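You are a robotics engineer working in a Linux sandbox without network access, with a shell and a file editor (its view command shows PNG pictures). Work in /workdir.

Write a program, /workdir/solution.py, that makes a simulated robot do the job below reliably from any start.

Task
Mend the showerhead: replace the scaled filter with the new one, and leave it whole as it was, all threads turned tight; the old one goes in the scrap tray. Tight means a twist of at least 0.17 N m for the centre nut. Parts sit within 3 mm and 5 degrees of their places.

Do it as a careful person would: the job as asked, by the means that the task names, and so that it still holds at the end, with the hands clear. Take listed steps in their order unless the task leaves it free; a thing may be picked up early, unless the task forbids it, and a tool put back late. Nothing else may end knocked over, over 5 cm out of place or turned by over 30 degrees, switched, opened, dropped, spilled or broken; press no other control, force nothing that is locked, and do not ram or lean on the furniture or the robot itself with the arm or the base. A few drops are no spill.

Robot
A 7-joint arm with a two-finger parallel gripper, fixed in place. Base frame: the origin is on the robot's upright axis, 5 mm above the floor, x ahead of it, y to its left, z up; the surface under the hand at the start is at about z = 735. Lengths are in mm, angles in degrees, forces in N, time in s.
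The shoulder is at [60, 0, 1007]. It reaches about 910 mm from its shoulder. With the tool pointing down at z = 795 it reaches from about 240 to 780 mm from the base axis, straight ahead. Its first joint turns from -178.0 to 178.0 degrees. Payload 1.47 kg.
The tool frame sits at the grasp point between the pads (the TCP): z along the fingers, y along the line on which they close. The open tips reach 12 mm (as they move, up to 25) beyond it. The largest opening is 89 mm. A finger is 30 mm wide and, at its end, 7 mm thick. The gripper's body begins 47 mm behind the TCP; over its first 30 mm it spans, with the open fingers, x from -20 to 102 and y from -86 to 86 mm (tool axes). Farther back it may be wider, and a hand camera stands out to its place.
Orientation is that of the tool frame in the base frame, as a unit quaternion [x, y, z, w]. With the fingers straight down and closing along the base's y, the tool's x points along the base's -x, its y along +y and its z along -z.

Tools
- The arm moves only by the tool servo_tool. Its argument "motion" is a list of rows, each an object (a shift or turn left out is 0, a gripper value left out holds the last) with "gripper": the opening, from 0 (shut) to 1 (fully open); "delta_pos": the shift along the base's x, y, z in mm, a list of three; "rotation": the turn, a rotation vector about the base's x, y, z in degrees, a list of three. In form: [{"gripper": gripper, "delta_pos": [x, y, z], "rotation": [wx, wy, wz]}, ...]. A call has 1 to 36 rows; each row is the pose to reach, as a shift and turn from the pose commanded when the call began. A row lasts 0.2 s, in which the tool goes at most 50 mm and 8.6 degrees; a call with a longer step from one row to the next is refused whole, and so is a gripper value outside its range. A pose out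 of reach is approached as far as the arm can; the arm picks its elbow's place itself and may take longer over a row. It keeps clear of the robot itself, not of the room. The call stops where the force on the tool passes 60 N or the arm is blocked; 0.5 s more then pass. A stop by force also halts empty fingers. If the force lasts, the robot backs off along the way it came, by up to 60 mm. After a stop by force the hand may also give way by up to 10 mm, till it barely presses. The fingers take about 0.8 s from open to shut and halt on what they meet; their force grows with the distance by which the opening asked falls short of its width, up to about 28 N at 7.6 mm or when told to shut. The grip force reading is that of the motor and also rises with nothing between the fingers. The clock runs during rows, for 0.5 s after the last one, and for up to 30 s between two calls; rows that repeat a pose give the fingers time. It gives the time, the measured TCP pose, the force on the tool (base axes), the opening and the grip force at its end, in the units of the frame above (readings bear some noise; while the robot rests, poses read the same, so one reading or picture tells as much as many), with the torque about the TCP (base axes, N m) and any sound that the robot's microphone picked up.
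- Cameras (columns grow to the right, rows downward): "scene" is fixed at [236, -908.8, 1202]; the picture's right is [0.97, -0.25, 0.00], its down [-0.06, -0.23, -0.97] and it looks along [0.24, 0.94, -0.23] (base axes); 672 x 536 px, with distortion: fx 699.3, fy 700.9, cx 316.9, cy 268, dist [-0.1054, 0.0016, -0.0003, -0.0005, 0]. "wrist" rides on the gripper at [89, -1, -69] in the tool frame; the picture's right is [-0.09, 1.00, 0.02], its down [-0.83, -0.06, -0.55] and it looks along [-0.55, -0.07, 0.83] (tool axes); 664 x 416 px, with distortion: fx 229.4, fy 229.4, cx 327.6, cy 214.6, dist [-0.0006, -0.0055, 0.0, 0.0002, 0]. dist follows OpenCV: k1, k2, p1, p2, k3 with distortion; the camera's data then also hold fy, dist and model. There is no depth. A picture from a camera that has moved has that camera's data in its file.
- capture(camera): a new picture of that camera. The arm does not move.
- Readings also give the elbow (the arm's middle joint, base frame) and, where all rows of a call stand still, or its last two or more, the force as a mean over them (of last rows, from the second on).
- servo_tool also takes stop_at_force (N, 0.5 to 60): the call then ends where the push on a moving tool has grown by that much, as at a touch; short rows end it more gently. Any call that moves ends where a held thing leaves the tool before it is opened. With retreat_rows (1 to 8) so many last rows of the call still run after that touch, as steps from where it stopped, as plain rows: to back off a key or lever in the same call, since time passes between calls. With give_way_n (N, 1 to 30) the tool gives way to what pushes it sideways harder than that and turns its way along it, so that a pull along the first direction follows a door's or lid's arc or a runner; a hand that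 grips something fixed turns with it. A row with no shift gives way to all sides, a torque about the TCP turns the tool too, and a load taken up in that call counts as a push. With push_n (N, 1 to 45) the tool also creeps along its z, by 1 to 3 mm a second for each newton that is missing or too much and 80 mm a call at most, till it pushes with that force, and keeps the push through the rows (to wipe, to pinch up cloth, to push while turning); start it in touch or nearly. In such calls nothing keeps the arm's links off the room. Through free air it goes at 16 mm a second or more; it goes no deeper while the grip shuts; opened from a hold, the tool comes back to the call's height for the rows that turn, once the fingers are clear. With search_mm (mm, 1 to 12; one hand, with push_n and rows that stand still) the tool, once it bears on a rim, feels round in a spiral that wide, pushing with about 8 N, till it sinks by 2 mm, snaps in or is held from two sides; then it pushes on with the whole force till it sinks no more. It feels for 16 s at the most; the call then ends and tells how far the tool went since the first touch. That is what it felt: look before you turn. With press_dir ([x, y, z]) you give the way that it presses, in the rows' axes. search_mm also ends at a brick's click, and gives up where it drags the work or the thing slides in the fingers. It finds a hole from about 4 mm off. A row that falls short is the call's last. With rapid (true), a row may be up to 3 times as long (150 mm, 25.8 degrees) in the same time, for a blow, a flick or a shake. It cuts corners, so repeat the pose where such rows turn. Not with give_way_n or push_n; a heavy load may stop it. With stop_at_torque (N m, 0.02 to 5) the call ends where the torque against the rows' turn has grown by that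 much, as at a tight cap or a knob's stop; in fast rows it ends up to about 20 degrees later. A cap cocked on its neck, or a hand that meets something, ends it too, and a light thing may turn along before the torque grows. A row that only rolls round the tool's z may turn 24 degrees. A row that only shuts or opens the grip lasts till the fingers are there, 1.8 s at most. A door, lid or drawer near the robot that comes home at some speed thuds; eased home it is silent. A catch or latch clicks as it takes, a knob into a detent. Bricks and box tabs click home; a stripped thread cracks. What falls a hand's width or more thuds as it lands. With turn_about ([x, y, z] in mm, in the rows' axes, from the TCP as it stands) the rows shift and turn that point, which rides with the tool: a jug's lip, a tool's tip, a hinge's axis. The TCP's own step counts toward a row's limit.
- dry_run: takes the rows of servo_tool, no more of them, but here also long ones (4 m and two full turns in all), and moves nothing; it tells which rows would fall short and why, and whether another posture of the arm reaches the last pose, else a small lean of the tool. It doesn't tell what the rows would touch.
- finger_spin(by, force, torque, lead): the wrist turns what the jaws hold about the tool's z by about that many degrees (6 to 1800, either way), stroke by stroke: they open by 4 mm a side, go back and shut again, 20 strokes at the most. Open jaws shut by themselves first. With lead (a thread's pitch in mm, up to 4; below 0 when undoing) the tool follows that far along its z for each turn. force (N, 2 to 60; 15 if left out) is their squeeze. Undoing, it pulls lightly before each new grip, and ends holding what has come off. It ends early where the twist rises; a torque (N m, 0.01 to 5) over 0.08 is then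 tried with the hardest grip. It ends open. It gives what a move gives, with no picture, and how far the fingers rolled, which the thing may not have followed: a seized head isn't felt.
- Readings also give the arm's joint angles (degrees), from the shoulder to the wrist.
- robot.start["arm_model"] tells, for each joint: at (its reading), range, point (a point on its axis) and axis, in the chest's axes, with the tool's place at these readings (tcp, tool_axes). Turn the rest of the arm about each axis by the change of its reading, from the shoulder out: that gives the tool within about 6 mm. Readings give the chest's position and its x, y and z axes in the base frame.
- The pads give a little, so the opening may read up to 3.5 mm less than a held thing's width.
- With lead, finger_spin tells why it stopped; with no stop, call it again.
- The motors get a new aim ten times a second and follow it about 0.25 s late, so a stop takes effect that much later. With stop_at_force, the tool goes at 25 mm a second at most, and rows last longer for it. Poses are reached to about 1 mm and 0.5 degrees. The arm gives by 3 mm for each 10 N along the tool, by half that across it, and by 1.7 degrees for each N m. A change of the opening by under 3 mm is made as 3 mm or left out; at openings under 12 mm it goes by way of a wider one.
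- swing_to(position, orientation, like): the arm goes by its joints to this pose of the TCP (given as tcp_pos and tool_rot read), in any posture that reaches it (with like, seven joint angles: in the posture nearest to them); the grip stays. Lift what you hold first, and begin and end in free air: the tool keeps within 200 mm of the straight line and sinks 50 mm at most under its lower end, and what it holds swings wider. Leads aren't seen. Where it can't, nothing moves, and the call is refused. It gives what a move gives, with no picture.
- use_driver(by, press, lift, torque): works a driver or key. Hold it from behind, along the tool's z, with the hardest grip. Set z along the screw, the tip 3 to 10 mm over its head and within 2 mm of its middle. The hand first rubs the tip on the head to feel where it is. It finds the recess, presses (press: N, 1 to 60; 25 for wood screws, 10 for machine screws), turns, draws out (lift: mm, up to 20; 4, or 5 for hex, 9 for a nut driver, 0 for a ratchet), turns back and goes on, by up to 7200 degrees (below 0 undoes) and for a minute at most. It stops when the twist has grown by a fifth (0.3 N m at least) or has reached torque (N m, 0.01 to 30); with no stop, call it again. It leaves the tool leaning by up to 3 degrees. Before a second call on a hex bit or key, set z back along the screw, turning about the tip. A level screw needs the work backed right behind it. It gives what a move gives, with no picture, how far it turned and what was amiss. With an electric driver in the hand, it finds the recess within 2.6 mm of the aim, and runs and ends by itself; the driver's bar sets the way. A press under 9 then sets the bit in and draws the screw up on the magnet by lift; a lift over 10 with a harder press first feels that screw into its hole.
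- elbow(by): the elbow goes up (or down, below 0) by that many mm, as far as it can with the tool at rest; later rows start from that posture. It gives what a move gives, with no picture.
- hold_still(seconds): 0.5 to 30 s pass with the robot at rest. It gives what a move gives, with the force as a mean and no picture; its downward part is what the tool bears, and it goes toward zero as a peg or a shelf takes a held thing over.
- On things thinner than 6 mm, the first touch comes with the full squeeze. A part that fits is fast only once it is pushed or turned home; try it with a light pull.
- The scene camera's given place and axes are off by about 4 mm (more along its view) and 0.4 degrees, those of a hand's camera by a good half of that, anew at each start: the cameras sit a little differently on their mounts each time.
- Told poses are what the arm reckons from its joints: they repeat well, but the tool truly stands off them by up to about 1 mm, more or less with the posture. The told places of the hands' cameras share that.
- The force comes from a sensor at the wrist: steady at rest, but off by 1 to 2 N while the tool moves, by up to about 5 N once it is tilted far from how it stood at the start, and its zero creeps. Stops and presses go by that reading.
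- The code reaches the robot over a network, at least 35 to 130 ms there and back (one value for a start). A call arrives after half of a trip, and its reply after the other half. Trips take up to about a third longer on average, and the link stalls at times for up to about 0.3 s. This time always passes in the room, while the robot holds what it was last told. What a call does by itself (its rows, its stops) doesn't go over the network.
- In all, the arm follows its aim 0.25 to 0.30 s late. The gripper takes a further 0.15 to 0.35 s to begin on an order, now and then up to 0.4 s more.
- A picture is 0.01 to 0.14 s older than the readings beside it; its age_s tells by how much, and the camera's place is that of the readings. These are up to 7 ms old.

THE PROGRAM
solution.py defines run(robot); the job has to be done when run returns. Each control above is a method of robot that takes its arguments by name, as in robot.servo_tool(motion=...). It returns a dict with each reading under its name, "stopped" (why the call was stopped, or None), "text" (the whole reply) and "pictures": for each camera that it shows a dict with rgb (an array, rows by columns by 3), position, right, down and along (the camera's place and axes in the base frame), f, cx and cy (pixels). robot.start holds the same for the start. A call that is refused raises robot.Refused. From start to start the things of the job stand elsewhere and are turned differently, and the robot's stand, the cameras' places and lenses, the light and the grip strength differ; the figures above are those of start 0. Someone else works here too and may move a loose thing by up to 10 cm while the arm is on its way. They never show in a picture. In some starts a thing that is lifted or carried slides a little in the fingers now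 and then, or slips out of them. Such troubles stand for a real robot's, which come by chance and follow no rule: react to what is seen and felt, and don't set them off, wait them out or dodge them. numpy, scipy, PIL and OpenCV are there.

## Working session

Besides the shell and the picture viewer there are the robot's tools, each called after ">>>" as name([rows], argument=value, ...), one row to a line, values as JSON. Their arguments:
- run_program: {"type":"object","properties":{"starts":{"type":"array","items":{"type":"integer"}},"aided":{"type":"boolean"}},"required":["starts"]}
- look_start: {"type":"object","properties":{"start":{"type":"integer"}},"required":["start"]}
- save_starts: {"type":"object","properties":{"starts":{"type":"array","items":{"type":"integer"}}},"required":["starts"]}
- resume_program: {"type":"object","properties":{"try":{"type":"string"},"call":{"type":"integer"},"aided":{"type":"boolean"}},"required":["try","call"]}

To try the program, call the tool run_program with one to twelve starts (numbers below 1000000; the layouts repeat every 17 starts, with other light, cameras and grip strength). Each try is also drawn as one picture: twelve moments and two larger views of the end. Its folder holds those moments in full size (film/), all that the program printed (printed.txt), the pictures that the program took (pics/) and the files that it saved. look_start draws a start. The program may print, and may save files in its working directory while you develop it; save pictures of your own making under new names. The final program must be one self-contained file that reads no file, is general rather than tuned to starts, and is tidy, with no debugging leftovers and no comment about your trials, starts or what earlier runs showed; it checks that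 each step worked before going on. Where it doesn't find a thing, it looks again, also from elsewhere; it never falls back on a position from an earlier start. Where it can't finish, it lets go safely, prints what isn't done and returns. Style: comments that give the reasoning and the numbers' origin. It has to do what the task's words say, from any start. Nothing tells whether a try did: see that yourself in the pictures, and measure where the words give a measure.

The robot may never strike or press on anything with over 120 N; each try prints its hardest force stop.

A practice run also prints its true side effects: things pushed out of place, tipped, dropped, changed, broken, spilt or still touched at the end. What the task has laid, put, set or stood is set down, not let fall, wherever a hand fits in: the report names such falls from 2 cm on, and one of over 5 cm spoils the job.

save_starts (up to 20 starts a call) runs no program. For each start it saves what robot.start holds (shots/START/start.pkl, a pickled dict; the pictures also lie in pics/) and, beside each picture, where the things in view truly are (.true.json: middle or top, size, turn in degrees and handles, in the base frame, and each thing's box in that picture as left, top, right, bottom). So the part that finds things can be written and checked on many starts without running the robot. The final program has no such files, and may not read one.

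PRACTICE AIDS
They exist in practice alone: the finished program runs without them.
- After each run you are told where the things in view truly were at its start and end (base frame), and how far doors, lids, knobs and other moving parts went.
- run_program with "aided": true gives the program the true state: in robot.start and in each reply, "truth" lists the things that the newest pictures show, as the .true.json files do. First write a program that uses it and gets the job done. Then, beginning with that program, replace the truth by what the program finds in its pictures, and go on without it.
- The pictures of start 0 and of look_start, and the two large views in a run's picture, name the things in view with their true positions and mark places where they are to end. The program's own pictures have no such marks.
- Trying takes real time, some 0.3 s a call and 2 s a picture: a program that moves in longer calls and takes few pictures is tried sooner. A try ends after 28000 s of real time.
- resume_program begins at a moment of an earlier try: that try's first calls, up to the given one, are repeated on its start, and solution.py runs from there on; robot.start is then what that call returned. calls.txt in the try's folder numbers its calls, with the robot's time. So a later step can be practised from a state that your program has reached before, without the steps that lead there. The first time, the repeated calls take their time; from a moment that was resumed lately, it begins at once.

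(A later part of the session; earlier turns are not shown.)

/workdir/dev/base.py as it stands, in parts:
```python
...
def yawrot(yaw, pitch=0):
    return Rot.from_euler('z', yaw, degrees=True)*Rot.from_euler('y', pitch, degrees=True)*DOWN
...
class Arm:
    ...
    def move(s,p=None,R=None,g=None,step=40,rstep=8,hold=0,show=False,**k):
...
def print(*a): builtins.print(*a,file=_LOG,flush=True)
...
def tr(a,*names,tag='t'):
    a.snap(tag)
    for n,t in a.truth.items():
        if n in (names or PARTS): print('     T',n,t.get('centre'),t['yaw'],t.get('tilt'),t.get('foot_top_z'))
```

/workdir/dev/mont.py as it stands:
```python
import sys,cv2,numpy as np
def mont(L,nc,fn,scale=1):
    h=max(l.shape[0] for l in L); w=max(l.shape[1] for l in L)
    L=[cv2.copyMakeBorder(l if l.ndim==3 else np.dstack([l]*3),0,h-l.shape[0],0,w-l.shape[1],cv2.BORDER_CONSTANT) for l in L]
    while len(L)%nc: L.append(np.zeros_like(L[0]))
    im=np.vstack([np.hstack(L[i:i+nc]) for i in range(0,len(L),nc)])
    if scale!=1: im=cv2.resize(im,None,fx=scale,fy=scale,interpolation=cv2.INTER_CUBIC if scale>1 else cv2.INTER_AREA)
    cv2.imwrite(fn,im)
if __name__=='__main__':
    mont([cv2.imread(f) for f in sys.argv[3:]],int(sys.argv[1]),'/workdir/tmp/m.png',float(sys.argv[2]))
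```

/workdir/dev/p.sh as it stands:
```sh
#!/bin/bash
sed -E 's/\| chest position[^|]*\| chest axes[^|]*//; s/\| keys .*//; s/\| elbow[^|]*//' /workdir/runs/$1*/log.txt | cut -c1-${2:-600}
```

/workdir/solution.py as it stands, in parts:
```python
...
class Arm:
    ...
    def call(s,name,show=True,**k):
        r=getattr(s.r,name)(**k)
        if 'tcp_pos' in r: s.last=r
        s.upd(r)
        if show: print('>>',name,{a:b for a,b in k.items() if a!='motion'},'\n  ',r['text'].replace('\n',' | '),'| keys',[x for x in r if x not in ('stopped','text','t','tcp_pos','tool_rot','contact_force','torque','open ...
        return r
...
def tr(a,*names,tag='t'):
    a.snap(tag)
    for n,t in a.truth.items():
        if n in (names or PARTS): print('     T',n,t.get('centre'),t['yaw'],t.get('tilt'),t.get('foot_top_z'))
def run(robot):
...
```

View /workdir/tmp/m.png

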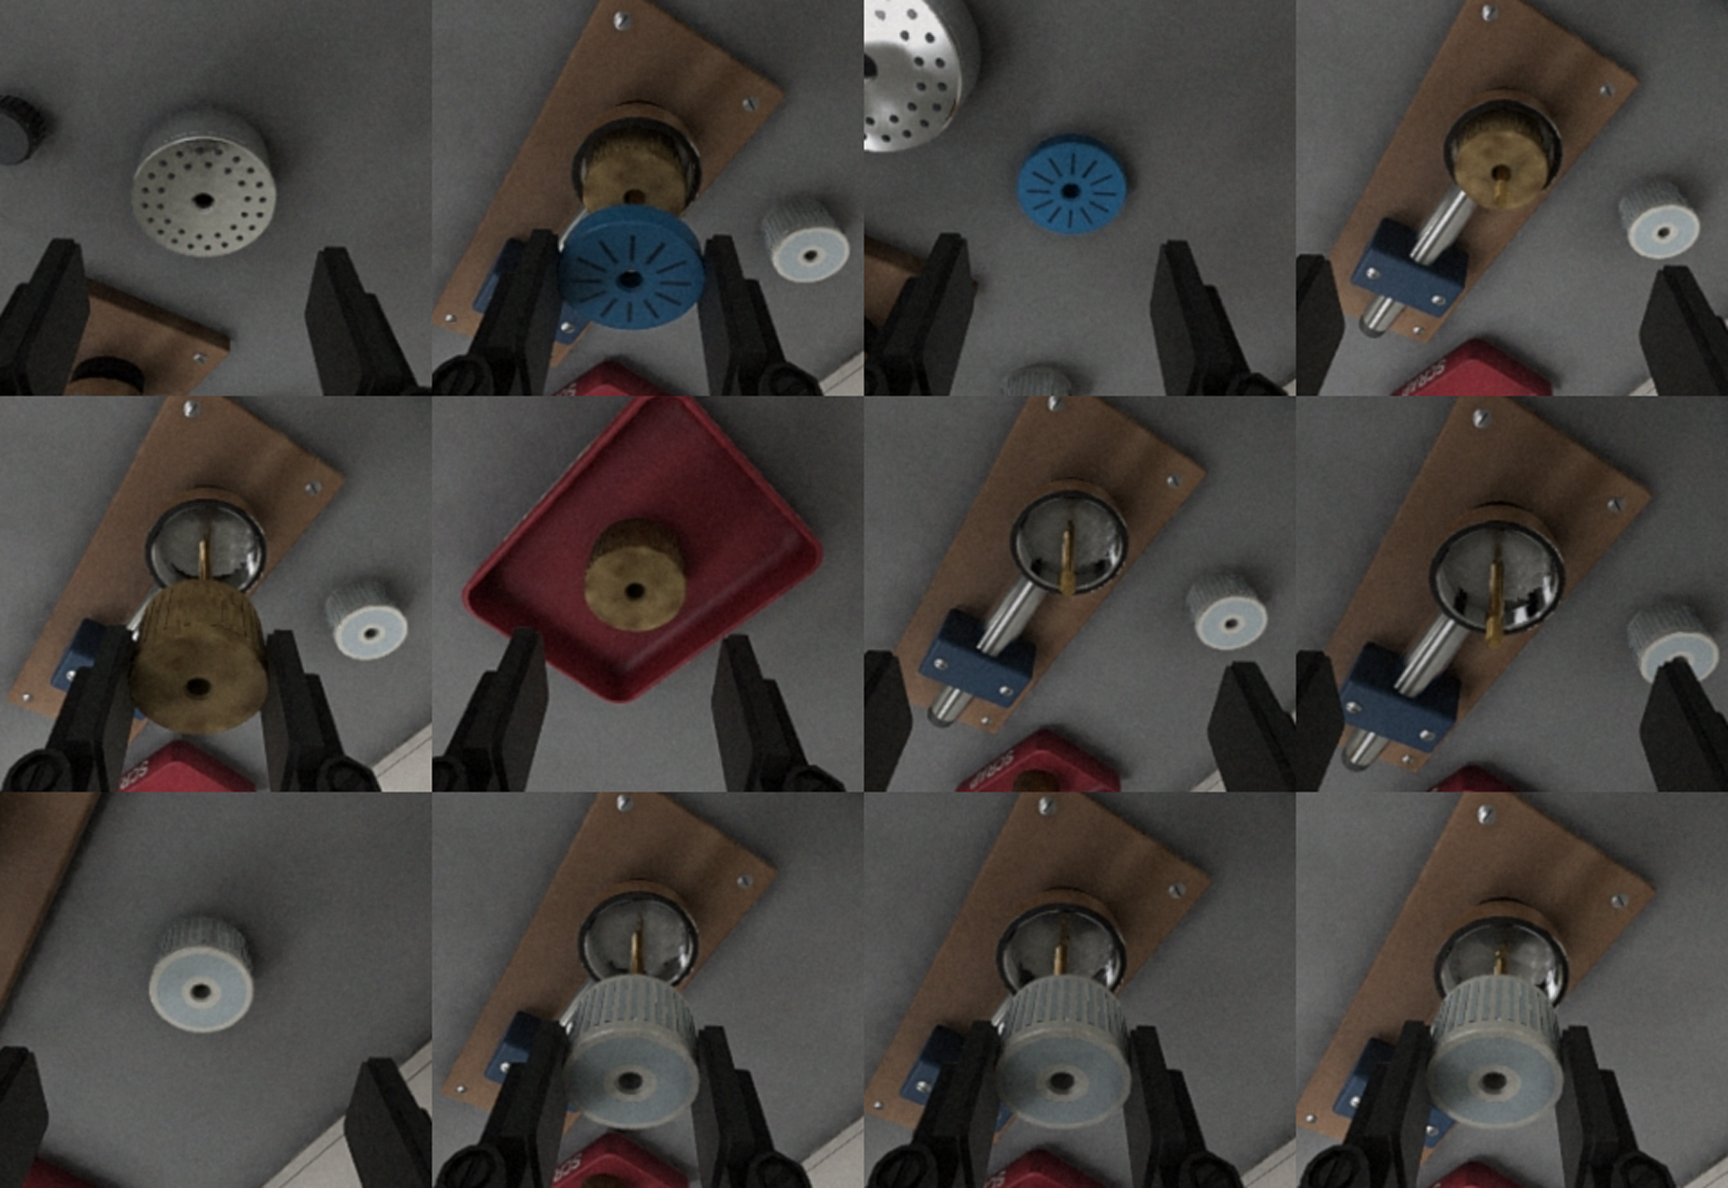

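>>> resume_program(try="runs/007_start10", call=234, aided=true)

```text
start 10: the program ran to its end; ended at 489 s after 141 calls; force stops 0; side effects: sh nut is still touched; picture: runs/008_start10/film.png
truly, at the start (base frame, mm): filter middle [695.0, 262.0, 749.0], turned 77.0 degrees; spray face middle [579.0, 270.0, 799.0], turned -92.0 degrees; centre nut middle [579.0, 270.0, 820.0], turned -92.0 degrees; scrap top [683.0, 21.0, 739.0], turned -105.0 degrees
truly, at the end (base frame, mm): spray face middle [579.0, 270.0, 799.0], turned -93.0 degrees; centre nut middle [579.0, 270.0, 826.0], turned -39.0 degrees; scaled filter middle [682.0, 21.0, 753.0], turned -92.0 degrees; scrap top [683.0, 21.0, 739.0], turned -105.0 degrees; scrap tray middle [683.0, 21.0, 747.0], turned -105.0 degrees; leaflet middle [908.0, 258.0, 868.0], turned -91.0 degrees
```

```bash
cd /workdir && ls runs | tail -1; dev/p.sh 008 700 | sed -E 's/ t [0-9.]+ j .*//; s/\| joint angles[^|]*\|[^|]*//; s/\| tool_rot[^|]*//' > tmp/o; grep -A1 PROBE tmp/o | grep -v '^--' | paste - - ; grep -E 'T (filter|spray|spreader)' tmp/o | tail -3; tail -27 tmp/o
```

```text
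008_start10
PROBE -3 [575.6, 269.8, 846.1] [0.6, -0.4, 0.9] True	     T spreader disc [576.0, 270.0, 825.0] -93.0 0 [821.0, 830.0]
PROBE -2 [577.8, 270.4, 842.1] [1.4, -0.2, 0.3] True	     T spreader disc [578.0, 270.0, 821.0] -93.0 0 [817.0, 826.0]
PROBE 2 [580.1, 269.8, 844.4] [0.4, 0.2, 0.8] True	     T spreader disc [580.0, 270.0, 824.0] -93.0 0 [819.0, 828.0]
PROBE 3 [582.3, 270.0, 846.1] [0.8, -0.3, 0.9] True	     T spreader disc [583.0, 270.0, 825.0] -93.0 0 [821.0, 830.0]
PROBE 0 [579.2, 269.6, 841.0] [0.6, -0.3, 0.6] False	     T spreader disc [579.0, 269.0, 820.0] -93.0 0 [816.0, 825.0]
PROBE -3 [576.2, 269.9, 831.3] [1.5, -0.1, 1.0] True	     T spray face [576.0, 270.0, 811.0] -93.0 0 [797.0, 826.0]
PROBE -2 [577.0, 269.7, 830.5] [1.2, -0.1, 1.3] True	     T spray face [577.0, 270.0, 811.0] -93.0 0 [797.0, 825.0]
PROBE 2 [580.2, 269.9, 825.8] [0.9, -0.1, 0.4] False	     T spray face [580.0, 270.0, 806.0] -93.0 0 [792.0, 820.0]
PROBE 3 [580.8, 269.9, 830.2] [0.1, -0.4, 0.8] True	     T spray face [581.0, 270.0, 811.0] -93.0 0 [796.0, 825.0]
PROBE 0 [579.4, 270.0, 825.9] [0.8, 0.1, 0.5] False	     T spray face [580.0, 270.0, 806.0] -93.0 0 [792.0, 820.0]
PROBE -3 [575.4, 270.0, 848.3] [0.4, -0.1, 1.2] True	     T centre nut [576.0, 270.0, 828.0] 114.0 0 [821.0, 836.0]
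PROBE -2 [578.3, 270.5, 848.3] [3.1, 1.8, 0.1] True	     T centre nut [579.0, 270.0, 828.0] 113.0 1 [821.0, 836.0]
PROBE 2 [577.3, 273.8, 847.6] [0.9, 3.2, -0.7] True	     T centre nut [579.0, 270.0, 827.0] 115.0 0 [820.0, 834.0]
PROBE 3 [583.0, 268.1, 849.1] [0.5, 0.3, 1.1] True	     T centre nut [585.0, 265.0, 828.0] 115.0 1 [821.0, 836.0]
PROBE -1 [577.9, 270.0, 848.9] [0.5, 0.0, 0.7] True	     T centre nut [580.0, 266.0, 828.0] 115.0 1 [821.0, 836.0]
PROBE 1 [579.9, 270.2, 848.9] [0.2, 0.2, 1.0] True	     T centre nut [582.0, 267.0, 828.0] 115.0 1 [821.0, 836.0]
PROBE 0 [579.4, 270.1, 849.0] [0.2, -0.2, 1.0] True	     T centre nut [582.0, 266.0, 828.0] 115.0 1 [821.0, 836.0]
     T filter [580.0, 271.0, 786.0] 76.0 0 [772.0, 800.0]
     T spray face [579.0, 270.0, 799.0] -93.0 0 [785.0, 813.0]
     T spreader disc [580.0, 270.0, 804.0] -95.0 0 [800.0, 808.0]
  mv [579. 270. 852.] -> [578.9, 269.7, 852.1] F [0.6, -0.4, 0.2] T [0.07, 0.09, -0.01] o 25.1 27.7
STOPPED stopped in row 11: the force on the tool changed by as much as was asked; the commanded pose now lies on the row's line, as far along as the tool got
  mv [579. 270. 840.] -> [579.0, 269.7, 848.9] F [0.5, 0.0, 1.0] T [0.0, 0.09, 0.0] o 25.1 28.1
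>> servo_tool {'push_n': 3, 'stop_at_torque': 0.2} 
   t: 467.8 | tcp_pos: [578.8, 269.5, 848.5] | contact_force: [1.4, -0.6, 2.4] | torque: [-0.06, 0.05, -0.01] | opening: 25.1 | gripper_force: 27.7 
  mv [579.  269.7 848.9] -> [578.8, 269.5, 848.5] F [1.4, -0.6, 2.4] T [-0.06, 0.05, -0.01] o 25.1 27.7
     T centre nut [578.0, 271.0, 828.0] -55.0 1 [821.0, 836.0]
  mv [579.  269.7 848.5] -> [578.1, 269.8, 847.4] F [0.5, 0.2, 0.5] T [-0.03, 0.09, -0.01] o 36.5 0.1
     T centre nut [579.0, 270.0, 827.0] -58.0 0 [820.0, 834.0]
  mv [579.  269.7 848.5] -> [578.6, 270.0, 847.9] F [0.5, 0.1, 0.2] T [-0.01, 0.07, -0.01] o 36.5 0.0
  mv [579.  269.7 848.5] -> [579.0, 270.2, 848.0] F [1.6, 0.5, 0.3] T [0.01, 0.09, 0.0] o 25.1 27.9
>> servo_tool {'push_n': 3, 'stop_at_torque': 0.2} 
   t: 475.4 | tcp_pos: [577.9, 272.0, 847.5] | contact_force: [-1.6, 2.9, 2.1] | torque: [-0.13, 0.16, 0.02] | opening: 25.1 | gripper_force: 27.9 
  mv [579.  269.7 848.5] -> [577.9, 272.0, 847.5] F [-1.6, 2.9, 2.1] T [-0.13, 0.16, 0.02] o 25.1 27.9
     T centre nut [579.0, 270.0, 827.0] 131.0 0 [819.0, 834.0]
  mv [579.  269.7 847.5] -> [578.0, 272.1, 847.4] F [0.5, -0.1, 0.2] T [0.02, 0.09, 0.0] o 36.5 0.0
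     T centre nut [579.0, 270.0, 827.0] 131.0 0 [819.0, 834.0]
  mv [579.  269.7 847.5] -> [578.9, 269.6, 847.2] F [0.4, 0.1, 0.5] T [0.0, 0.08, 0.0] o 36.5 0.1
  mv [579.  269.7 847.5] -> [578.9, 270.1, 846.7] F [2.9, 1.6, 0.1] T [0.03, 0.05, -0.01] o 24.3 28.0
>> servo_tool {'push_n': 3, 'stop_at_torque': 0.2} 
   t: 483.5 | tcp_pos: [578.1, 272.2, 846.5] | contact_force: [-0.4, 4.6, 0.9] | torque: [-0.21, 0.13, 0.02] | opening: 24.3 | gripper_force: 27.6 
  mv [579.  269.7 847.5] -> [578.1, 272.2, 846.5] F [-0.4, 4.6, 0.9] T [-0.21, 0.13, 0.02] o 24.3 27.6
     T centre nut [579.0, 270.0, 826.0] -38.0 0 [819.0, 833.0]
  mv [579.  269.7 846.5] -> [578.2, 272.2, 846.5] F [0.2, 0.2, 0.2] T [-0.01, 0.04, 0.0] o 35.6 0.1
     T centre nut [579.0, 270.0, 826.0] -39.0 0 [819.0, 833.0]
  mv [579.  269.7 846.5] -> [578.4, 269.5, 844.9] F [0.6, 0.4, 0.1] T [-0.05, 0.09, 0.0] o 35.6 0.0
  mv [579.  269.7 846.5] -> [579.0, 269.9, 845.1] F [2.8, 1.5, 0.1] T [-0.01, 0.06, 0.0] o 25.1 28.4
```

```bash
cd /workdir
cat > dev/e7.py <<'E'
def run(robot):
    a=Arm(robot); c=np.array([578.7,270.7]); T=735; y0=-62.5
    a.R=yawrot(y0); z=a.p[2]+1
    a.move(g=36); a.move([*c,z]); a.move(g=0)
    for i in range(20):
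        z-=170/360
        r=a.move(R=yawrot(y0-170),rstep=12,stop_at_torque=.1); tr(a,'centre nut')
        if r['stopped']: print(r['text']); break
        a.move(g=36); a.move(R=yawrot(y0),rstep=20); a.move([*c,z]); a.move(g=0)
    a.move(g=36); tr(a,'centre nut'); a.move(R=yawrot(y0)); a.move(g=0)
    for i in range(25):
        r=a.move(R=yawrot(y0-3*(i+1))); print('SND',r.get('sound'),[k for k in r if 'sound' in k or 'heard' in k]); tr(a,'centre nut')
    a.move(g=36); a.move(a.p+[0,0,80]); tr(a)
E
cat dev/base.py dev/e7.py > solution.py; tail -1 runs/008*/calls.txt
```

```text
375 489.2 s servo_tool
```

>>> resume_program(try="runs/008_start10", call=375, aided=true)

```text
start 10: the program ran to its end; ended at 647 s after 140 calls; force stops 0; side effects: none; picture: runs/009_start10/film.png
truly, at the start (base frame, mm): filter middle [695.0, 262.0, 749.0], turned 77.0 degrees; spray face middle [579.0, 270.0, 799.0], turned -92.0 degrees; centre nut middle [579.0, 270.0, 820.0], turned -92.0 degrees; scrap top [683.0, 21.0, 739.0], turned -105.0 degrees
truly, at the end (base frame, mm): spray face middle [579.0, 270.0, 799.0], turned -94.0 degrees; centre nut middle [579.0, 270.0, 820.0], turned -132.0 degrees; scaled filter middle [682.0, 21.0, 753.0], turned -92.0 degrees; scrap top [683.0, 21.0, 739.0], turned -105.0 degrees; scrap tray middle [683.0, 21.0, 747.0], turned -105.0 degrees; leaflet middle [908.0, 258.0, 868.0], turned -91.0 degrees
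```

```bash
cd /workdir && ls runs | tail -1; dev/p.sh 009 300 | sed -E 's/ t [0-9.]+ j .*//; s/mv .*->//' | grep -v 'SND None \[\]' > tmp/o; n=$(grep -n STOPPED tmp/o | head -1 | cut -d: -f1); tail -n +$((n-6)) tmp/o | grep -vE '^(chest|elbow|joint|tool_rot)' | head -80
```

```text
009_start10
   [578.4, 271.6, 839.5] F [0.6, 2.8, 0.1] T [-0.13, 0.38, 0.05] o 25.1 28.0
     T centre nut [579.0, 270.0, 820.0] -90.0 0 [813.0, 827.0]
   [578.4, 271.6, 839.5] F [0.6, -0.4, 0.3] T [0.06, 0.11, -0.01] o 35.9 0.0
   [577.7, 271.0, 840.0] F [0.8, -0.5, 0.2] T [0.07, 0.13, -0.01] o 35.9 0.2
   [578.1, 270.9, 839.8] F [0.8, -0.2, 0.3] T [0.04, 0.13, 0.0] o 35.9 0.0
   [578.4, 270.8, 839.1] F [2.2, 1.2, 0.4] T [0.17, -0.27, 0.04] o 25.1 27.8
STOPPED stopped in row 3: the torque grew by the amount asked; the commanded pose is now the measured one
   [578.3, 270.8, 839.2] F [2.1, 1.0, 0.4] T [-0.04, 0.26, -0.25] o 25.1 27.7
     T centre nut [579.0, 270.0, 820.0] -104.0 0 [813.0, 827.0]
t: 619.3
tcp_pos: [578.3, 270.8, 839.2]
contact_force: [2.1, 1.0, 0.4]
torque: [-0.04, 0.26, -0.25]
opening: 25.1
gripper_force: 27.7
stopped in row 3: the torque grew by the amount asked; the commanded pose is now the measured one
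   [578.3, 270.8, 839.2] F [0.5, -0.5, 0.3] T [0.07, 0.08, 0.0] o 36.5 0.1
     T centre nut [579.0, 270.0, 820.0] -104.0 0 [813.0, 827.0]
   [578.5, 270.4, 839.3] F [0.5, -0.4, 0.4] T [0.07, 0.08, -0.01] o 36.5 0.1
   [578.6, 270.5, 839.3] F [2.6, 1.7, 0.2] T [-0.07, 0.01, -0.07] o 24.8 27.8
   [578.6, 270.5, 839.3] F [3.1, 0.6, 0.4] T [-0.1, 0.4, 0.33] o 24.8 27.7
     T centre nut [579.0, 270.0, 820.0] -107.0 0 [813.0, 827.0]
   [578.6, 270.5, 839.2] F [2.4, -0.6, 0.4] T [-0.05, 0.72, 0.25] o 24.8 27.2
     T centre nut [579.0, 270.0, 820.0] -109.0 0 [813.0, 827.0]
   [578.6, 270.5, 839.2] F [0.8, 0.3, 0.2] T [0.06, -0.43, 0.32] o 24.8 28.1
     T centre nut [579.0, 270.0, 820.0] -112.0 0 [813.0, 827.0]
   [578.6, 270.5, 839.1] F [-1.3, -1.4, 1.3] T [0.1, -0.21, 0.47] o 24.8 27.8
     T centre nut [579.0, 270.0, 820.0] -115.0 0 [813.0, 827.0]
   [578.5, 270.5, 839.1] F [2.2, 0.0, 0.3] T [-0.03, 0.16, 0.41] o 24.8 28.5
     T centre nut [579.0, 270.0, 820.0] -118.0 0 [813.0, 827.0]
   [578.5, 270.5, 839.0] F [1.8, -0.1, 0.2] T [0.03, 0.38, 0.43] o 24.8 28.2
     T centre nut [579.0, 270.0, 820.0] -120.0 0 [813.0, 827.0]
   [578.5, 270.5, 839.0] F [1.2, -1.1, 1.0] T [0.08, 0.45, 0.52] o 24.8 27.9
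     T centre nut [579.0, 270.0, 820.0] -122.0 0 [813.0, 827.0]
   [578.5, 270.5, 839.0] F [-0.2, -1.3, 1.3] T [0.01, 0.13, 0.66] o 24.8 27.8
     T centre nut [579.0, 270.0, 820.0] -125.0 0 [813.0, 827.0]
   [578.4, 270.9, 838.9] F [1.4, -0.1, 0.3] T [0.09, 0.09, 0.62] o 25.1 28.1
     T centre nut [579.0, 270.0, 820.0] -125.0 0 [813.0, 827.0]
   [578.5, 270.8, 838.9] F [1.1, -0.2, 0.2] T [0.07, -0.06, 0.52] o 25.1 27.6
     T centre nut [579.0, 270.0, 820.0] -125.0 0 [813.0, 827.0]
   [578.5, 271.2, 838.9] F [0.9, 0.1, 0.5] T [0.07, 0.04, 0.57] o 25.1 27.7
     T centre nut [579.0, 270.0, 820.0] -125.0 0 [813.0, 827.0]
   [578.7, 272.0, 838.7] F [0.1, -0.1, 0.5] T [0.07, -0.05, 0.49] o 25.1 27.5
     T centre nut [579.0, 270.0, 820.0] -125.0 0 [813.0, 827.0]
   [578.7, 271.0, 838.8] F [1.5, 1.1, 0.2] T [0.09, -0.27, 0.33] o 25.1 28.1
     T centre nut [579.0, 270.0, 820.0] -126.0 0 [813.0, 827.0]
   [578.6, 270.6, 838.8] F [1.0, -0.4, 0.6] T [0.03, 0.19, 0.4] o 25.1 27.5
     T centre nut [579.0, 270.0, 820.0] -126.0 0 [813.0, 827.0]
   [578.7, 271.1, 838.7] F [1.2, 0.3, 0.1] T [0.06, -0.06, 0.32] o 24.8 27.9
     T centre nut [579.0, 270.0, 820.0] -126.0 0 [813.0, 827.0]
   [578.6, 270.7, 838.7] F [1.4, -0.4, 0.3] T [-0.03, 0.12, 0.47] o 24.3 28.1
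     T centre nut [579.0, 270.0, 820.0] -126.0 0 [813.0, 827.0]
   [578.7, 271.2, 838.7] F [0.9, 0.4, 0.2] T [0.08, -0.07, 0.68] o 24.3 27.7
     T centre nut [579.0, 270.0, 820.0] -126.0 0 [813.0, 827.0]
   [578.7, 271.1, 838.7] F [1.5, -0.7, -0.1] T [0.24, 0.24, 0.67] o 24.8 27.1
     T centre nut [579.0, 270.0, 820.0] -128.0 0 [813.0, 827.0]
   [578.7, 271.2, 838.7] F [1.3, -1.0, 0.3] T [0.18, 0.21, 0.75] o 24.8 27.5
     T centre nut [579.0, 270.0, 820.0] -130.0 0 [813.0, 827.0]
   [578.9, 271.4, 838.6] F [1.9, 0.1, 0.5] T [0.12, 0.21, 0.62] o 24.8 27.9
     T centre nut [579.0, 270.0, 820.0] -132.0 0 [813.0, 827.0]
   [578.6, 270.9, 838.6] F [0.9, -0.2, 0.9] T [0.07, 0.13, 0.6] o 25.1 27.8
     T centre nut [579.0, 270.0, 820.0] -132.0 0 [813.0, 827.0]
   [578.6, 271.0, 838.6] F [1.5, -0.5, 0.3] T [0.21, 0.23, 0.52] o 25.1 28.4
     T centre nut [579.0, 270.0, 820.0] -132.0 0 [813.0, 827.0]
   [578.7, 271.0, 838.6] F [1.7, -0.4, 0.2] T [0.09, 0.2, 0.45] o 25.1 27.3
     T centre nut [579.0, 270.0, 820.0] -132.0 0 [813.0, 827.0]
   [578.8, 271.1, 838.6] F [1.5, 0.0, 0.2] T [-0.01, 0.07, 0.42] o 25.1 27.9
     T centre nut [579.0, 270.0, 820.0] -132.0 0 [813.0, 827.0]
   [578.9, 271.2, 838.6] F [1.7, -0.4, 0.3] T [0.09, 0.18, 0.45] o 25.1 27.8
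     T centre nut [579.0, 270.0, 820.0] -132.0 0 [813.0, 827.0]
   [578.8, 270.6, 839.1] F [0.7, -0.4, 0.3] T [0.07, 0.12, 0.0] o 36.5 0.1
   [578.2, 271.6, 919.2] F [0.9, -0.3, 0.6] T [0.04, 0.14, 0.0] o 36.5 0.2
     T filter [580.0, 271.0, 786.0] 76.0 0 [772.0, 800.0]
     T spreader disc [580.0, 270.0, 804.0] -95.0 0 [800.0, 808.0]
     T spray face [579.0, 270.0, 799.0] -94.0 0 [785.0, 813.0]
     T centre nut [579.0, 270.0, 820.0] -132.0 0 [813.0, 827.0]
     T scaled filter [682.0, 21.0, 753.0] -92.0 0 [739.0, 766.0]
```

```bash
cd /workdir
mkdir -p src && cat > dev/e8.py <<'E'
import numpy as np, cv2, pickle, builtins
from scipy.spatial.transform import Rotation as Rot
from scipy import ndimage
_LOG=open('log.txt','w')
def print(*a): builtins.print(*a,file=_LOG,flush=True)
def unit(a): return np.array([np.cos(np.radians(a)),np.sin(np.radians(a))])
def azim(p): return np.degrees(np.arctan2(p[1],p[0]-60))
def rot(h,lean=0): return Rot.from_euler('ZYX',[h,-lean,180],degrees=True)
def reach(w): return 12+np.sqrt(55**2-(35.465-(89-w)/2)**2)-42.039
PARTS=('filter','spray face','centre nut','spreader disc','scaled filter')
HAND=np.array([(x,y,-25) for x in(-15,0,15) for y in np.linspace(-48,48,9)]+[(x,y,25) for x in(-12,12) for y in (-80,-65,65,80)]+[(x,y,40) for x in(-30,0,30) for y in np.linspace(-62,62,7)]+[(x,y,55) for x in(55,75,95,112) for y in(-18,0,18)]+[(-57,y,72) for y in(-18,0,18)],float)
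class A:
    def __init__(s,robot):
        s.r=robot; s.last=robot.start; s.truth={}; s.upd(robot.start); s.n=0; s.p=np.array(s.last['tcp_pos']); s.h=180; s.pics=[]
        for c in ('scene','wrist'): s.keep('start_'+c,robot.start,c)
    def upd(s,r):
        for t in r.get('truth',[]):
            o=s.truth.get(t['name'])
            if o and t['name']!=getattr(s,'held',None) and np.linalg.norm(np.subtract(o.get('centre',o.get('top')),t.get('centre',t.get('top'))))>5: print('MOVED',t['name'],o.get('centre'),t.get('centre'),t.get('tilt'),'tcp',s.last['tcp_pos'],'t',s.last['t'])
            s.truth[t['name']]=t
    def keep(s,tag,r,c):
        p=dict(r['pictures'][c]); p['rgb']=None
        s.pics.append(dict(tag=tag,cam=c,pic=p,truth=dict(s.truth),state={k:v for k,v in s.last.items() if k not in('pictures','truth')})); pickle.dump(s.pics,open('shots.pkl','wb'))
    def snap(s,tag,c='wrist'):
        r=s.r.capture(camera=c); s.upd(r); s.keep(tag,r,c)
    def path(s,pts,g=None,step=30,rstep=8,**k):
        rows=[];q=np.r_[s.p,s.h]
        for t in pts:
            t=np.array(t,float); n=int(max(1,np.ceil(np.linalg.norm((t-q)[:3])/step),np.ceil(abs(t[3]-q[3])/rstep)))
            rows+=[q+(t-q)*i/n for i in range(1,n+1)]; q=t
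        while rows:
            m=36
            while abs(rows[:m][-1][3]-s.h)>175: m-=1
            ch,rows=rows[:m],rows[m:]
            r=s.r.servo_tool(motion=[dict(delta_pos=(q[:3]-s.p).tolist(),rotation=[0,0,float(q[3]-s.h)],**({} if g is None else {'gripper':min(1,g/89)})) for q in ch],**k); s.last=r
            s.p=ch[-1][:3]; s.h=ch[-1][3]
            ex=[l for l in r['text'].split('\n') if l.split(':')[0] not in('t','tcp_pos','tool_rot','contact_force','torque','opening','gripper_force','joint angles','elbow','chest position','chest axes','mean force',"joints allow a turn about the tool's z of",'stops so far') and 'as was asked' not in l]
            if ex: print('EXTRA',r['t'],r['tcp_pos'],r['opening'],ex)
            if r['stopped']:
                s.p=np.array(r['tcp_pos']); x=Rot.from_quat(r['tool_rot']).apply([1,0,0]); s.h+=(np.degrees(np.arctan2(x[1],x[0]))-s.h+180)%360-180; break
        return r
    def to(s,xy=None,z=None,h=None,**k):
        return s.path([[*(s.p[:2] if xy is None else xy),s.p[2] if z is None else z,s.h if h is None else h]],**k)
    def hmap(s,skip=()):
        X,Y=np.meshgrid(np.arange(-100,1200,5.),np.arange(-1100,1100,5.),indexing='ij'); H=np.zeros(X.shape)+s.T
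        def box(c,size,yaw,top):
            u=unit(yaw); a=(X-c[0])*u[0]+(Y-c[1])*u[1]; b=-(X-c[0])*u[1]+(Y-c[1])*u[0]
            m=(abs(a)<size[0]/2)&(abs(b)<size[1]/2) if abs(size[0]-size[1])>4 else np.hypot(a,b)<size[0]/2
            H[m]=np.maximum(H[m],top if np.isscalar(top) else top(b[m]))
        for n,t in s.truth.items():
            if n in skip or n=='scrap': continue
            box(t['centre'],t['size'],t['yaw'],t['foot_top_z'][1] if n!='leaflet' else (lambda b:s.T+np.minimum(281,20+(b+t['size'][1]/2)*1.6)))
        u=unit(s.yaw); box(s.c+75*u,(240,95),s.yaw,s.T+12); box(s.c+100*u,(160,65),s.yaw,s.T+45); box(s.c+115*u,(40,65),s.yaw,s.T+60); 
        if 'stud' not in skip: box(s.c,(58,58),0,s.T+90)
        return ndimage.maximum_filter(H,5)
    def need(s,H,xy,h,low=-25):
        u=unit(h); P=np.vstack([HAND,[(x,y,low) for x in(-22,0,22) for y in(-22,0,22)]]); q=xy+P[:,:1]*u+P[:,1:2]*[u[1],-u[0]]
        return (H[((q[:,0]+102)/5).astype(int),((q[:,1]+1102)/5).astype(int)]-P[:,2]).max()
    def best(s,xy,z,skip,pref):
        H=s.hmap(skip); hs=azim(xy)+np.arange(-140,141,10.); n=np.array([s.need(H,xy,h) for h in hs]); n=ndimage.maximum_filter1d(n,3)
        i=np.argmin(np.maximum(n-z,0)*100+abs(hs-pref)); return hs[i],n[i]-z
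    def travel(s,xy,z,h,low=-25):
        H=s.hmap([s.held]); a=np.r_[s.p[:2],s.h]; b=np.r_[xy,h]
        top=max(s.p[2],z,max(s.need(H,q[:2],q[2],low) for q in np.linspace(a,b,40))+12)
        s.to(z=top); s.inhand('up'); s.to(xy,top,h); s.inhand('over'); s.to(z=z)
    def inhand(s,tag):
        if s.held:
            s.snap(tag+' '+s.held); t=s.truth[s.held]; d=Rot.from_quat(s.last['tool_rot']).inv().apply(np.subtract(t['centre'],s.last['tcp_pos']))
            if tag=='grip': s.d0=d
            elif np.linalg.norm(d-s.d0)>1.9 or t['tilt']>1:
                print('SLIP',tag,s.held,np.round(d-s.d0,1),'tilt',t['tilt'],t['centre'],'tcp',s.last['tcp_pos'],'o',s.last['opening'],'t',s.last['t']); s.d0=d
                if s.last['opening']<15:
                    s.r.hold_still(seconds=3); s.to(z=900,g=89); s.snap('lost'); s.snap('lost','scene'); print('LOST',s.truth[s.held]); raise StopIteration
    def fine(s,xy,z0,z1):
        for z in np.linspace(z0,z1,4):
            e=xy-s.last['tcp_pos'][:2]; s.to(s.p[:2]+e*.8,z)
        print('fine',np.round(xy-s.last['tcp_pos'][:2],1))
def run(robot):
    try: go(robot)
    except StopIteration: pass
def go(robot):
    a=A(robot); a.held=None; F=a.truth['spray face']; a.c=c=np.array(F['centre'][:2]); a.yaw=F['yaw']; a.T=T=a.truth['filter']['foot_top_z'][0]; az=azim(c); top=F['foot_top_z'][1]
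    d=a.p[:2]-[60,0]; a.to([60,0]+d*min(1,520/np.linalg.norm(d)),1185)
    for r,das in ((310,(-50,-25,0,25,50)),(600,(30,18,6,-6,-18,-30))):
        for da in das:
            b=az-4+da; a.last=robot.swing_to(position=[*([60,0]+r*unit(b)),1185],orientation=rot(b,30).as_quat().tolist(),like=[b,0,0,90,0,60,0]); a.snap('survey')
    a.snap('survey','scene')
    a.last=robot.swing_to(position=[*([60,0]+500*unit(az)),1185],orientation=rot(az).as_quat().tolist(),like=[az,0,0,90,0,60,0]); a.p=np.r_[[60,0]+500*unit(az),1185]; a.h=az
    print([(n,t.get('centre')) for n,t in a.truth.items() if n not in PARTS])
    for n,t in a.truth.items():
        if 'bin' in n and np.linalg.norm(t['centre'][:2]-c)<260: return
    H=a.hmap(PARTS+('stud',)); hs=az+np.arange(-140,141,10.); ok=np.array([a.need(H,c,h)<top+20 for h in hs]); best=max(((min(j-i,17)*10-abs(i+j-28)*.1,i,j) for i in range(29) for j in range(i,min(29,i+18)) if ok[i:j+1].all()))
    h0,h1=hs[best[1]],hs[best[2]]; print('range',h0-az,h1-az); hm=(h0+h1)/2
    a.to(c,1080,hm)
    for z,hh in ((top+130,(hm,h0,h1)),(top+65,(h1,hm,h0))):
        for h in hh: a.to(c-(z-top-65)*.3*unit(h),z,h); a.snap('cal')
    a.to(g=0); r=a.to(c,top+30,step=1,stop_at_force=3); print('touch',r['tcp_pos'][2]-a.truth['centre nut']['foot_top_z'][1]); a.to(z=top+55); a.to(g=40)
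    z=a.truth['centre nut']['foot_top_z'][0]+27.5; a.to(c,z); a.held='centre nut'
    for i in range(40):
        a.to(g=0); a.to(h=h1,rstep=20); z+=(h1-h0)/360
        if (i+1)*(h1-h0)>1200:
            r=a.to(c,z+3)
            if r['contact_force'][2]>-2: break
            a.to(c,z)
        a.to(g=37); a.to(h=h0,rstep=20)
    print('undone',(i+1)*(h1-h0)); a.inhand('grip')
    def low(): return a.truth[a.held]['foot_top_z'][0]-a.last['tcp_pos'][2]
    spots={}
    def park(xy=None,floor=T):
        n=a.held; lo=low()
        if xy is None:
            H=ndimage.maximum_filter(a.hmap([n]),15)
            C=[c+r*unit(b) for r in range(100,300,20) for b in range(0,360,15)]
            xy=next(p for p in C if 380<np.linalg.norm(p-[60,0])<680 and H[int((p[0]+102)/5),int((p[1]+1102)/5)]==T and a.best(p,T+26,[n],hm)[1]<=0)
        h=a.best(xy,floor-lo,[n,'scrap tray'],hm)[0]; spots[n]=h
        a.travel(xy,floor-lo+12,h,lo); a.inhand('down'); a.to(z=floor-lo-8,step=1.5,stop_at_force=3); a.to(g=a.last['opening']+14); a.to(z=a.p[2]+45); a.to(g=89); a.snap('parked '+n); a.held=None
    def take(n,depth,h,head):
        for k in range(3):
            t=a.truth[n]; xy=np.array(t['centre'][:2]); tp=t['foot_top_z'][1]; w=t['size'][0]
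            a.travel(xy,tp+55,h); a.snap('see '+n)
            if np.linalg.norm(a.truth[n]['centre'][:2]-xy)<3: break
        a.to(z=tp+reach(w)-depth,g=w+18,stop_at_force=5); a.snap('around '+n); a.to(g=0); a.held=n; a.inhand('grip')
        if head: a.to(z=top+15-low(),step=8); a.inhand('off')
    a.to(z=a.p[2]+10); a.inhand('off'); park()
    hh=a.best(c,T+76,PARTS+('stud',),hm)[0]
    take('spray face',15,hh,1); park(); take('spreader disc',7.5,hh,1); park(); take('scaled filter',12,hh,1); park(np.array(a.truth['scrap']['top'][:2]),T+4)
    f=a.truth['filter']; spots['filter']=a.best(np.array(f['centre'][:2]),T+38,['filter'],hh)[0]
    for n,dep in (('filter',12),('spreader disc',7.5),('spray face',15),('centre nut',12)):
        take(n,dep,spots[n],0); lo=low(); a.travel(c,top+22-lo,h1 if n=='centre nut' else hh,lo); a.inhand('above')
        off=np.subtract(a.truth[n]['centre'],a.last['tcp_pos'])[:2]; off=off*(np.linalg.norm(off)>1.5)
        a.fine(c-off,top+20-lo,top+12-lo); a.inhand('fine'); a.to(z=T+30-lo,step=2,stop_at_force=4); a.inhand('seated'); print(n,np.subtract(a.truth[n]['foot_top_z'],top),a.truth[n]['centre'][:2]-c)
        if n=='centre nut': break
        a.to(g=a.last['opening']+14); a.to(z=top+60); a.to(g=89); a.snap('placed '+n); a.held=None
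    a.to(h=h0,rstep=20,push_n=3); r=a.to(z=a.last['tcp_pos'][2]+3); print('pull',r['contact_force'],r['t'])
E
cp dev/e8.py solution.py
```

```text
(no output)
```

>>> run_program(starts=[1,2], aided=true)

```text
start 1: the program ran to its end; ended at 342 s after 291 calls; force stops 0; side effects: sh nut is still touched; picture: runs/010_start1/film.png
truly, at the start (base frame, mm): filter middle [507.0, 559.0, 764.0], turned 5.0 degrees; spray face middle [539.0, 398.0, 815.0], turned -89.0 degrees; centre nut middle [539.0, 398.0, 837.0], turned 92.0 degrees; scrap top [662.0, 137.0, 754.0], turned -78.0 degrees; toilet roll middle [400.0, 253.0, 799.0], turned 34.0 degrees; scrap tray middle [662.0, 137.0, 762.0], turned -78.0 degrees
truly, at the end (base frame, mm): spray face middle [539.0, 399.0, 815.0], turned -88.0 degrees; centre nut middle [539.0, 398.0, 843.0], turned -49.0 degrees; scaled filter middle [663.0, 137.0, 768.0], turned -86.0 degrees; scrap top [662.0, 137.0, 754.0], turned -78.0 degrees; toilet roll middle [400.0, 253.0, 799.0], turned 34.0 degrees; scrap tray middle [662.0, 137.0, 762.0], turned -78.0 degrees; leaflet middle [879.0, 314.0, 886.0], turned -81.0 degrees

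start 2: the program crashed; ended at 2 s after 2 calls; force stops 0; side effects: none; picture: runs/010_start2/film.png
truly, at the start (base frame, mm): filter middle [478.0, 154.0, 759.0], turned 61.0 degrees; spray face middle [599.0, 147.0, 808.0], turned -98.0 degrees; centre nut middle [599.0, 147.0, 829.0], turned -166.0 degrees; scrap top [711.0, -109.0, 749.0], turned -109.0 degrees; toilet roll middle [409.0, -83.0, 794.0], turned 19.0 degrees; scrap tray middle [711.0, -109.0, 757.0], turned -109.0 degrees
truly, at the end (base frame, mm): filter middle [478.0, 154.0, 759.0], turned 61.0 degrees; spray face middle [599.0, 147.0, 808.0], turned -98.0 degrees; centre nut middle [599.0, 147.0, 829.0], turned -166.0 degrees; scrap top [711.0, -109.0, 749.0], turned -109.0 degrees; toilet roll middle [409.0, -83.0, 794.0], turned 19.0 degrees
Traceback (most recent call last):
  File "solution.py", line 79, in run
    try: go(robot)
         ~~^^^^^^^
  File "solution.py", line 86, in go
    b=az-4+da; a.last=robot.swing_to(position=[*([60,0]+r*unit(b)),1185],orientation=rot(b,30).as_quat().tolist(),like=[b,0,0,90,0,60,0]); a.snap('survey')
                      ~~~~~~~~~~~~~~^^^^^^^^^^^^^^^^^^^^^^^^^^^^^^^^^^^^^^^^^^^^^^^^^^^^^^^^^^^^^^^^^^^^^^^^^^^^^^^^^^^^^^^^^^^^^^^^^^^^^
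Refused: it found no way there; nothing moved
```

```bash
cd /workdir; for d in runs/010*; do echo $d; cut -c1-300 $d/log.txt; done
```

```text
runs/010_start1
[('scrap', None), ('toilet roll', [400.0, 253.0, 799.0]), ('scrap tray', [662.0, 137.0, 762.0]), ('leaflet', [879.0, 314.0, 886.0])]
range -80.0 90.0
touch 23.700000000000045
undone 2550.0
EXTRA 260.5 [505.9, 558.0, 876.1] 41.5 ['out of reach, approached as far as the arm can: row 4 (row 4: the arm is stretched; short by 16.0 mm and 0.0 degrees)']
SLIP over filter [-0.1  0.4  0.2] tilt 2 [538.0, 397.0, 850.0] tcp [537.4, 397.2, 876.0] o 41.5 t 262.4
SLIP above filter [-0.3 -0.4 -0.1] tilt 2 [538.0, 397.0, 849.0] tcp [537.9, 397.1, 874.9] o 41.5 t 263.2
fine [-0.2 -0.2]
SLIP fine filter [-0.2 -0.1  0.6] tilt 2 [539.0, 398.0, 838.0] tcp [539.2, 398.2, 864.5] o 41.5 t 266.4
SLIP seated filter [-0.2 -0.1  0.1] tilt 2 [539.0, 398.0, 802.0] tcp [539.4, 398.3, 828.6] o 41.5 t 271.3
filter [-41. -12.] [0. 0.]
fine [-0.1  0.2]
spreader disc [-13.  -4.] [1. 0.]
fine [ 0.2 -0.9]
spray face [-29.   0.] [0. 1.]
fine [-0.1 -0.7]
centre nut [ 7. 22.] [0. 0.]
pull [0.3, 1.0, -1.8] 341.9
runs/010_start2
```

```bash
cd /workdir/runs/010_start1/pics; python3 /workdir/dev/mont.py 3 .8 $(ls *wrist.png | sed -n '2p;4p;5p;7p;9p;11p;13p;16p;18p'); ls *.png | wc -l; python3 -c "
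import pickle;S=pickle.load(open('../shots.pkl','rb'));print(len(S))
for s in S[2:14]: print(s['state']['joint angles'],s['state']['tcp_pos'],s['state']['elbow'])"
```

```text
85
85
[-14.0, -53.4, -0.2, 133.3, -0.1, 69.9, 0.2] [360.1, -76.1, 1184.9] [-138.1, 49.0, 1223.9]
[10.2, -53.2, 0.5, 133.1, 0.1, 70.0, 0.0] [364.6, 58.0, 1185.1] [-140.0, -34.9, 1225.1]
[34.7, -53.2, 0.6, 133.1, 0.8, 70.0, -0.6] [310.9, 181.7, 1185.1] [-107.0, -115.0, 1224.9]
[59.4, -53.0, 0.6, 133.0, 1.0, 70.3, -1.0] [211.1, 270.3, 1184.6] [-44.0, -173.7, 1225.1]
[83.4, -53.0, 1.3, 133.0, 1.6, 70.1, -1.3] [82.6, 309.2, 1184.9] [36.1, -201.0, 1225.0]
[65.9, 2.9, -0.3, 89.3, 0.3, 58.2, -0.5] [307.2, 547.3, 1184.7] [88.1, 61.0, 1297.2]
[58.9, 2.6, -5.1, 89.7, 0.1, 57.8, 0.1] [413.5, 484.9, 1184.8] [98.2, 54.0, 1297.0]
[51.7, 2.5, -10.3, 89.8, 0.7, 57.9, -0.3] [507.0, 399.1, 1185.0] [107.0, 45.0, 1297.0]
[44.6, 2.7, -15.2, 89.6, 0.8, 57.9, -0.5] [580.1, 298.8, 1185.3] [114.9, 35.0, 1296.9]
[37.3, 2.5, -20.2, 90.1, 1.6, 57.3, -0.9] [631.4, 182.7, 1184.8] [121.0, 22.9, 1298.0]
[4.5, 2.3, 1.3, 90.1, 0.1, 57.4, 0.0] [656.5, 60.8, 1185.2] [124.1, 6.1, 1298.0]
[4.5, 2.3, 1.3, 90.1, 0.1, 57.4, 0.0] [656.5, 60.8, 1185.2] [124.1, 6.1, 1298.0]
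```

View /workdir/tmp/m.png

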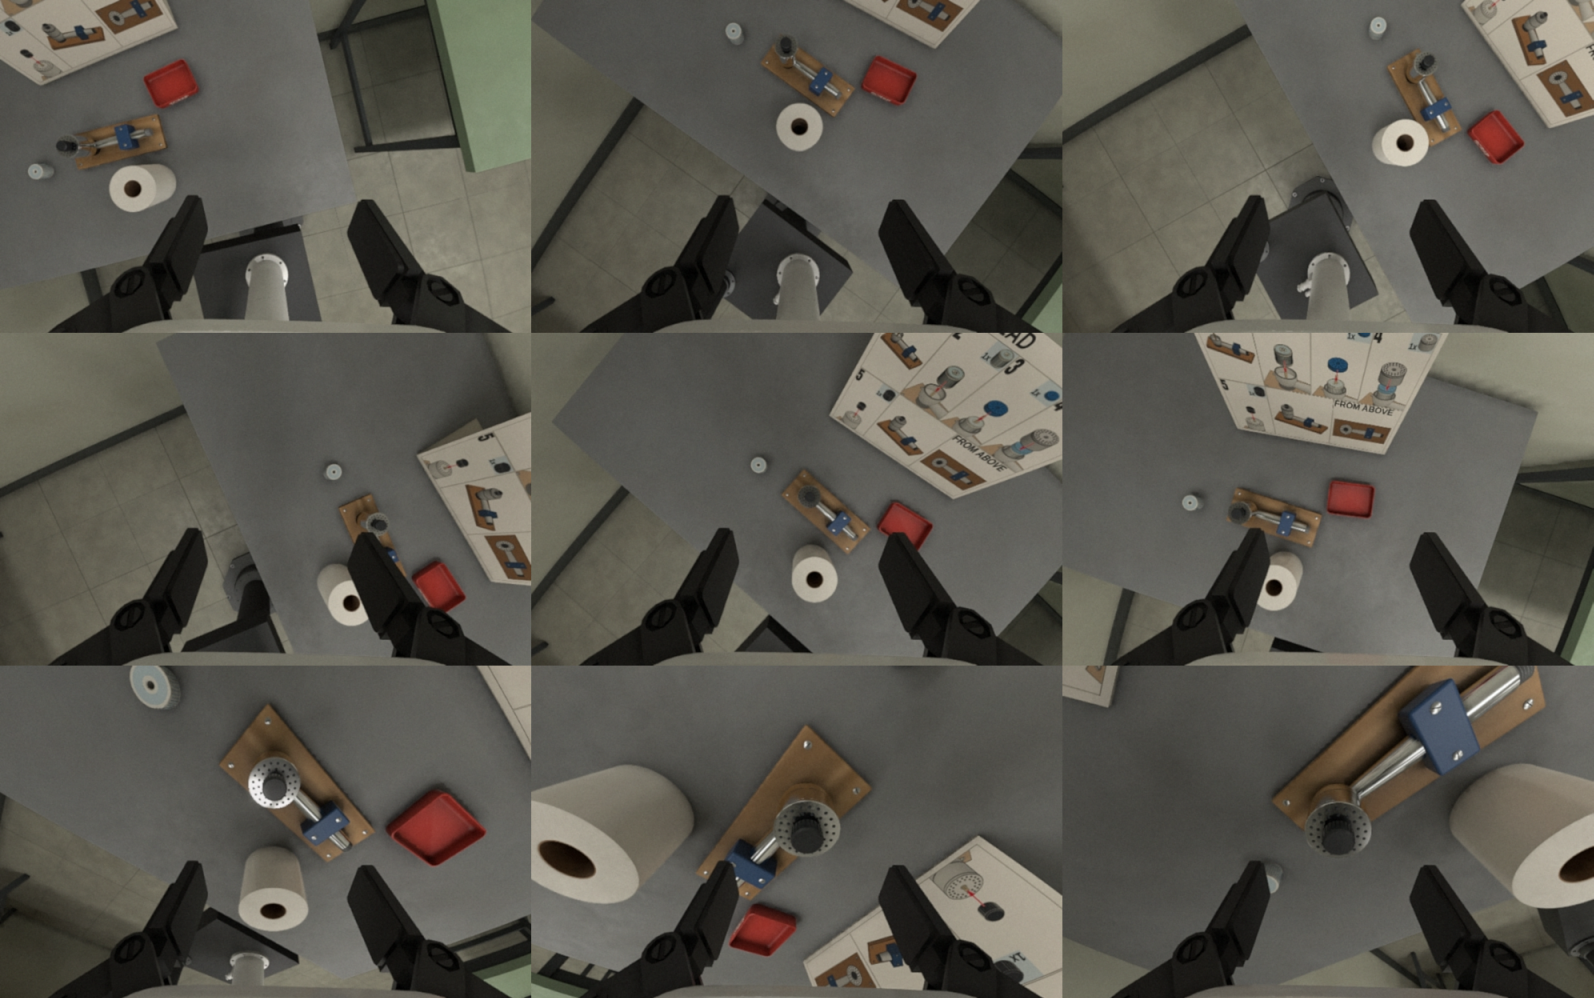

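```bash
cd /workdir && python3 - <<'E'
s=open('dev/e8.py').read()
i=s.index("    for r,das in ((310"); j=s.index("    print([(n,t.get('centre'))")
s=s[:i]+'''    def fly(a,Q):
        for k in range(0,len(Q),18):
            ch=Q[k:k+18]; R0=rot(a.h,a.l)
            a.last=robot.servo_tool(motion=[dict(gripper=0.15,delta_pos=(q[:3]-a.p).tolist(),rotation=(rot(q[3],q[4])*R0.inv()).as_rotvec(degrees=True).tolist()) for q in ch]); a.p=ch[-1][:3]; a.h,a.l=ch[-1][3:]
            if a.last['stopped'] or 'reach' in a.last['text']: print('FLY',a.last['text'][-200:])
    def polar(r,b,h,l):
        q0=np.array([np.linalg.norm(a.p[:2]-[60,0]),azim(a.p),a.h,a.l]); q1=np.array([r,b,h,l]); d=abs(q1-q0); n=int(max(d[0]/30,d[1]/3,np.hypot(d[2],d[3])/7.5))+1
        fly(a,[np.r_[[60,0]+q[0]*unit(q[1]),1185,q[2],q[3]] for q in np.linspace(q0,q1,n+1)[1:]])
    j0=a.last['joint angles']; a.l=0; b=azim(a.p); a.h=180 if j0[6]<0 else -180
    polar(450,b,b,0); j1=a.last['joint angles']; a.last=robot.elbow(by=300); print(j0,j1,a.last['joint angles'],a.last['tcp_pos'],a.last['text'][-90:])
    for r,das in ((340,(-46,-23,0,23,46)),(670,(30,18,6,-6,-18,-30))):
        for da in das:
            b=az-4+da; polar(r,b,b,30); a.snap('survey')
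    a.snap('survey','scene')
    polar(500,az,az,0); j1=a.last['joint angles']; a.last=robot.elbow(by=300); print(j1,a.last['joint angles']); a.to(g=89)
'''+s[j:]
s=s.replace("f=a.truth['filter'];","f=a.truth['filter']\n    if np.hypot(f['centre'][0]-60,f['centre'][1])>700: print('far'); return\n   ")
open('dev/e8.py','w').write(s)
E
cp dev/e8.py solution.py
```

```text
(no output)
```

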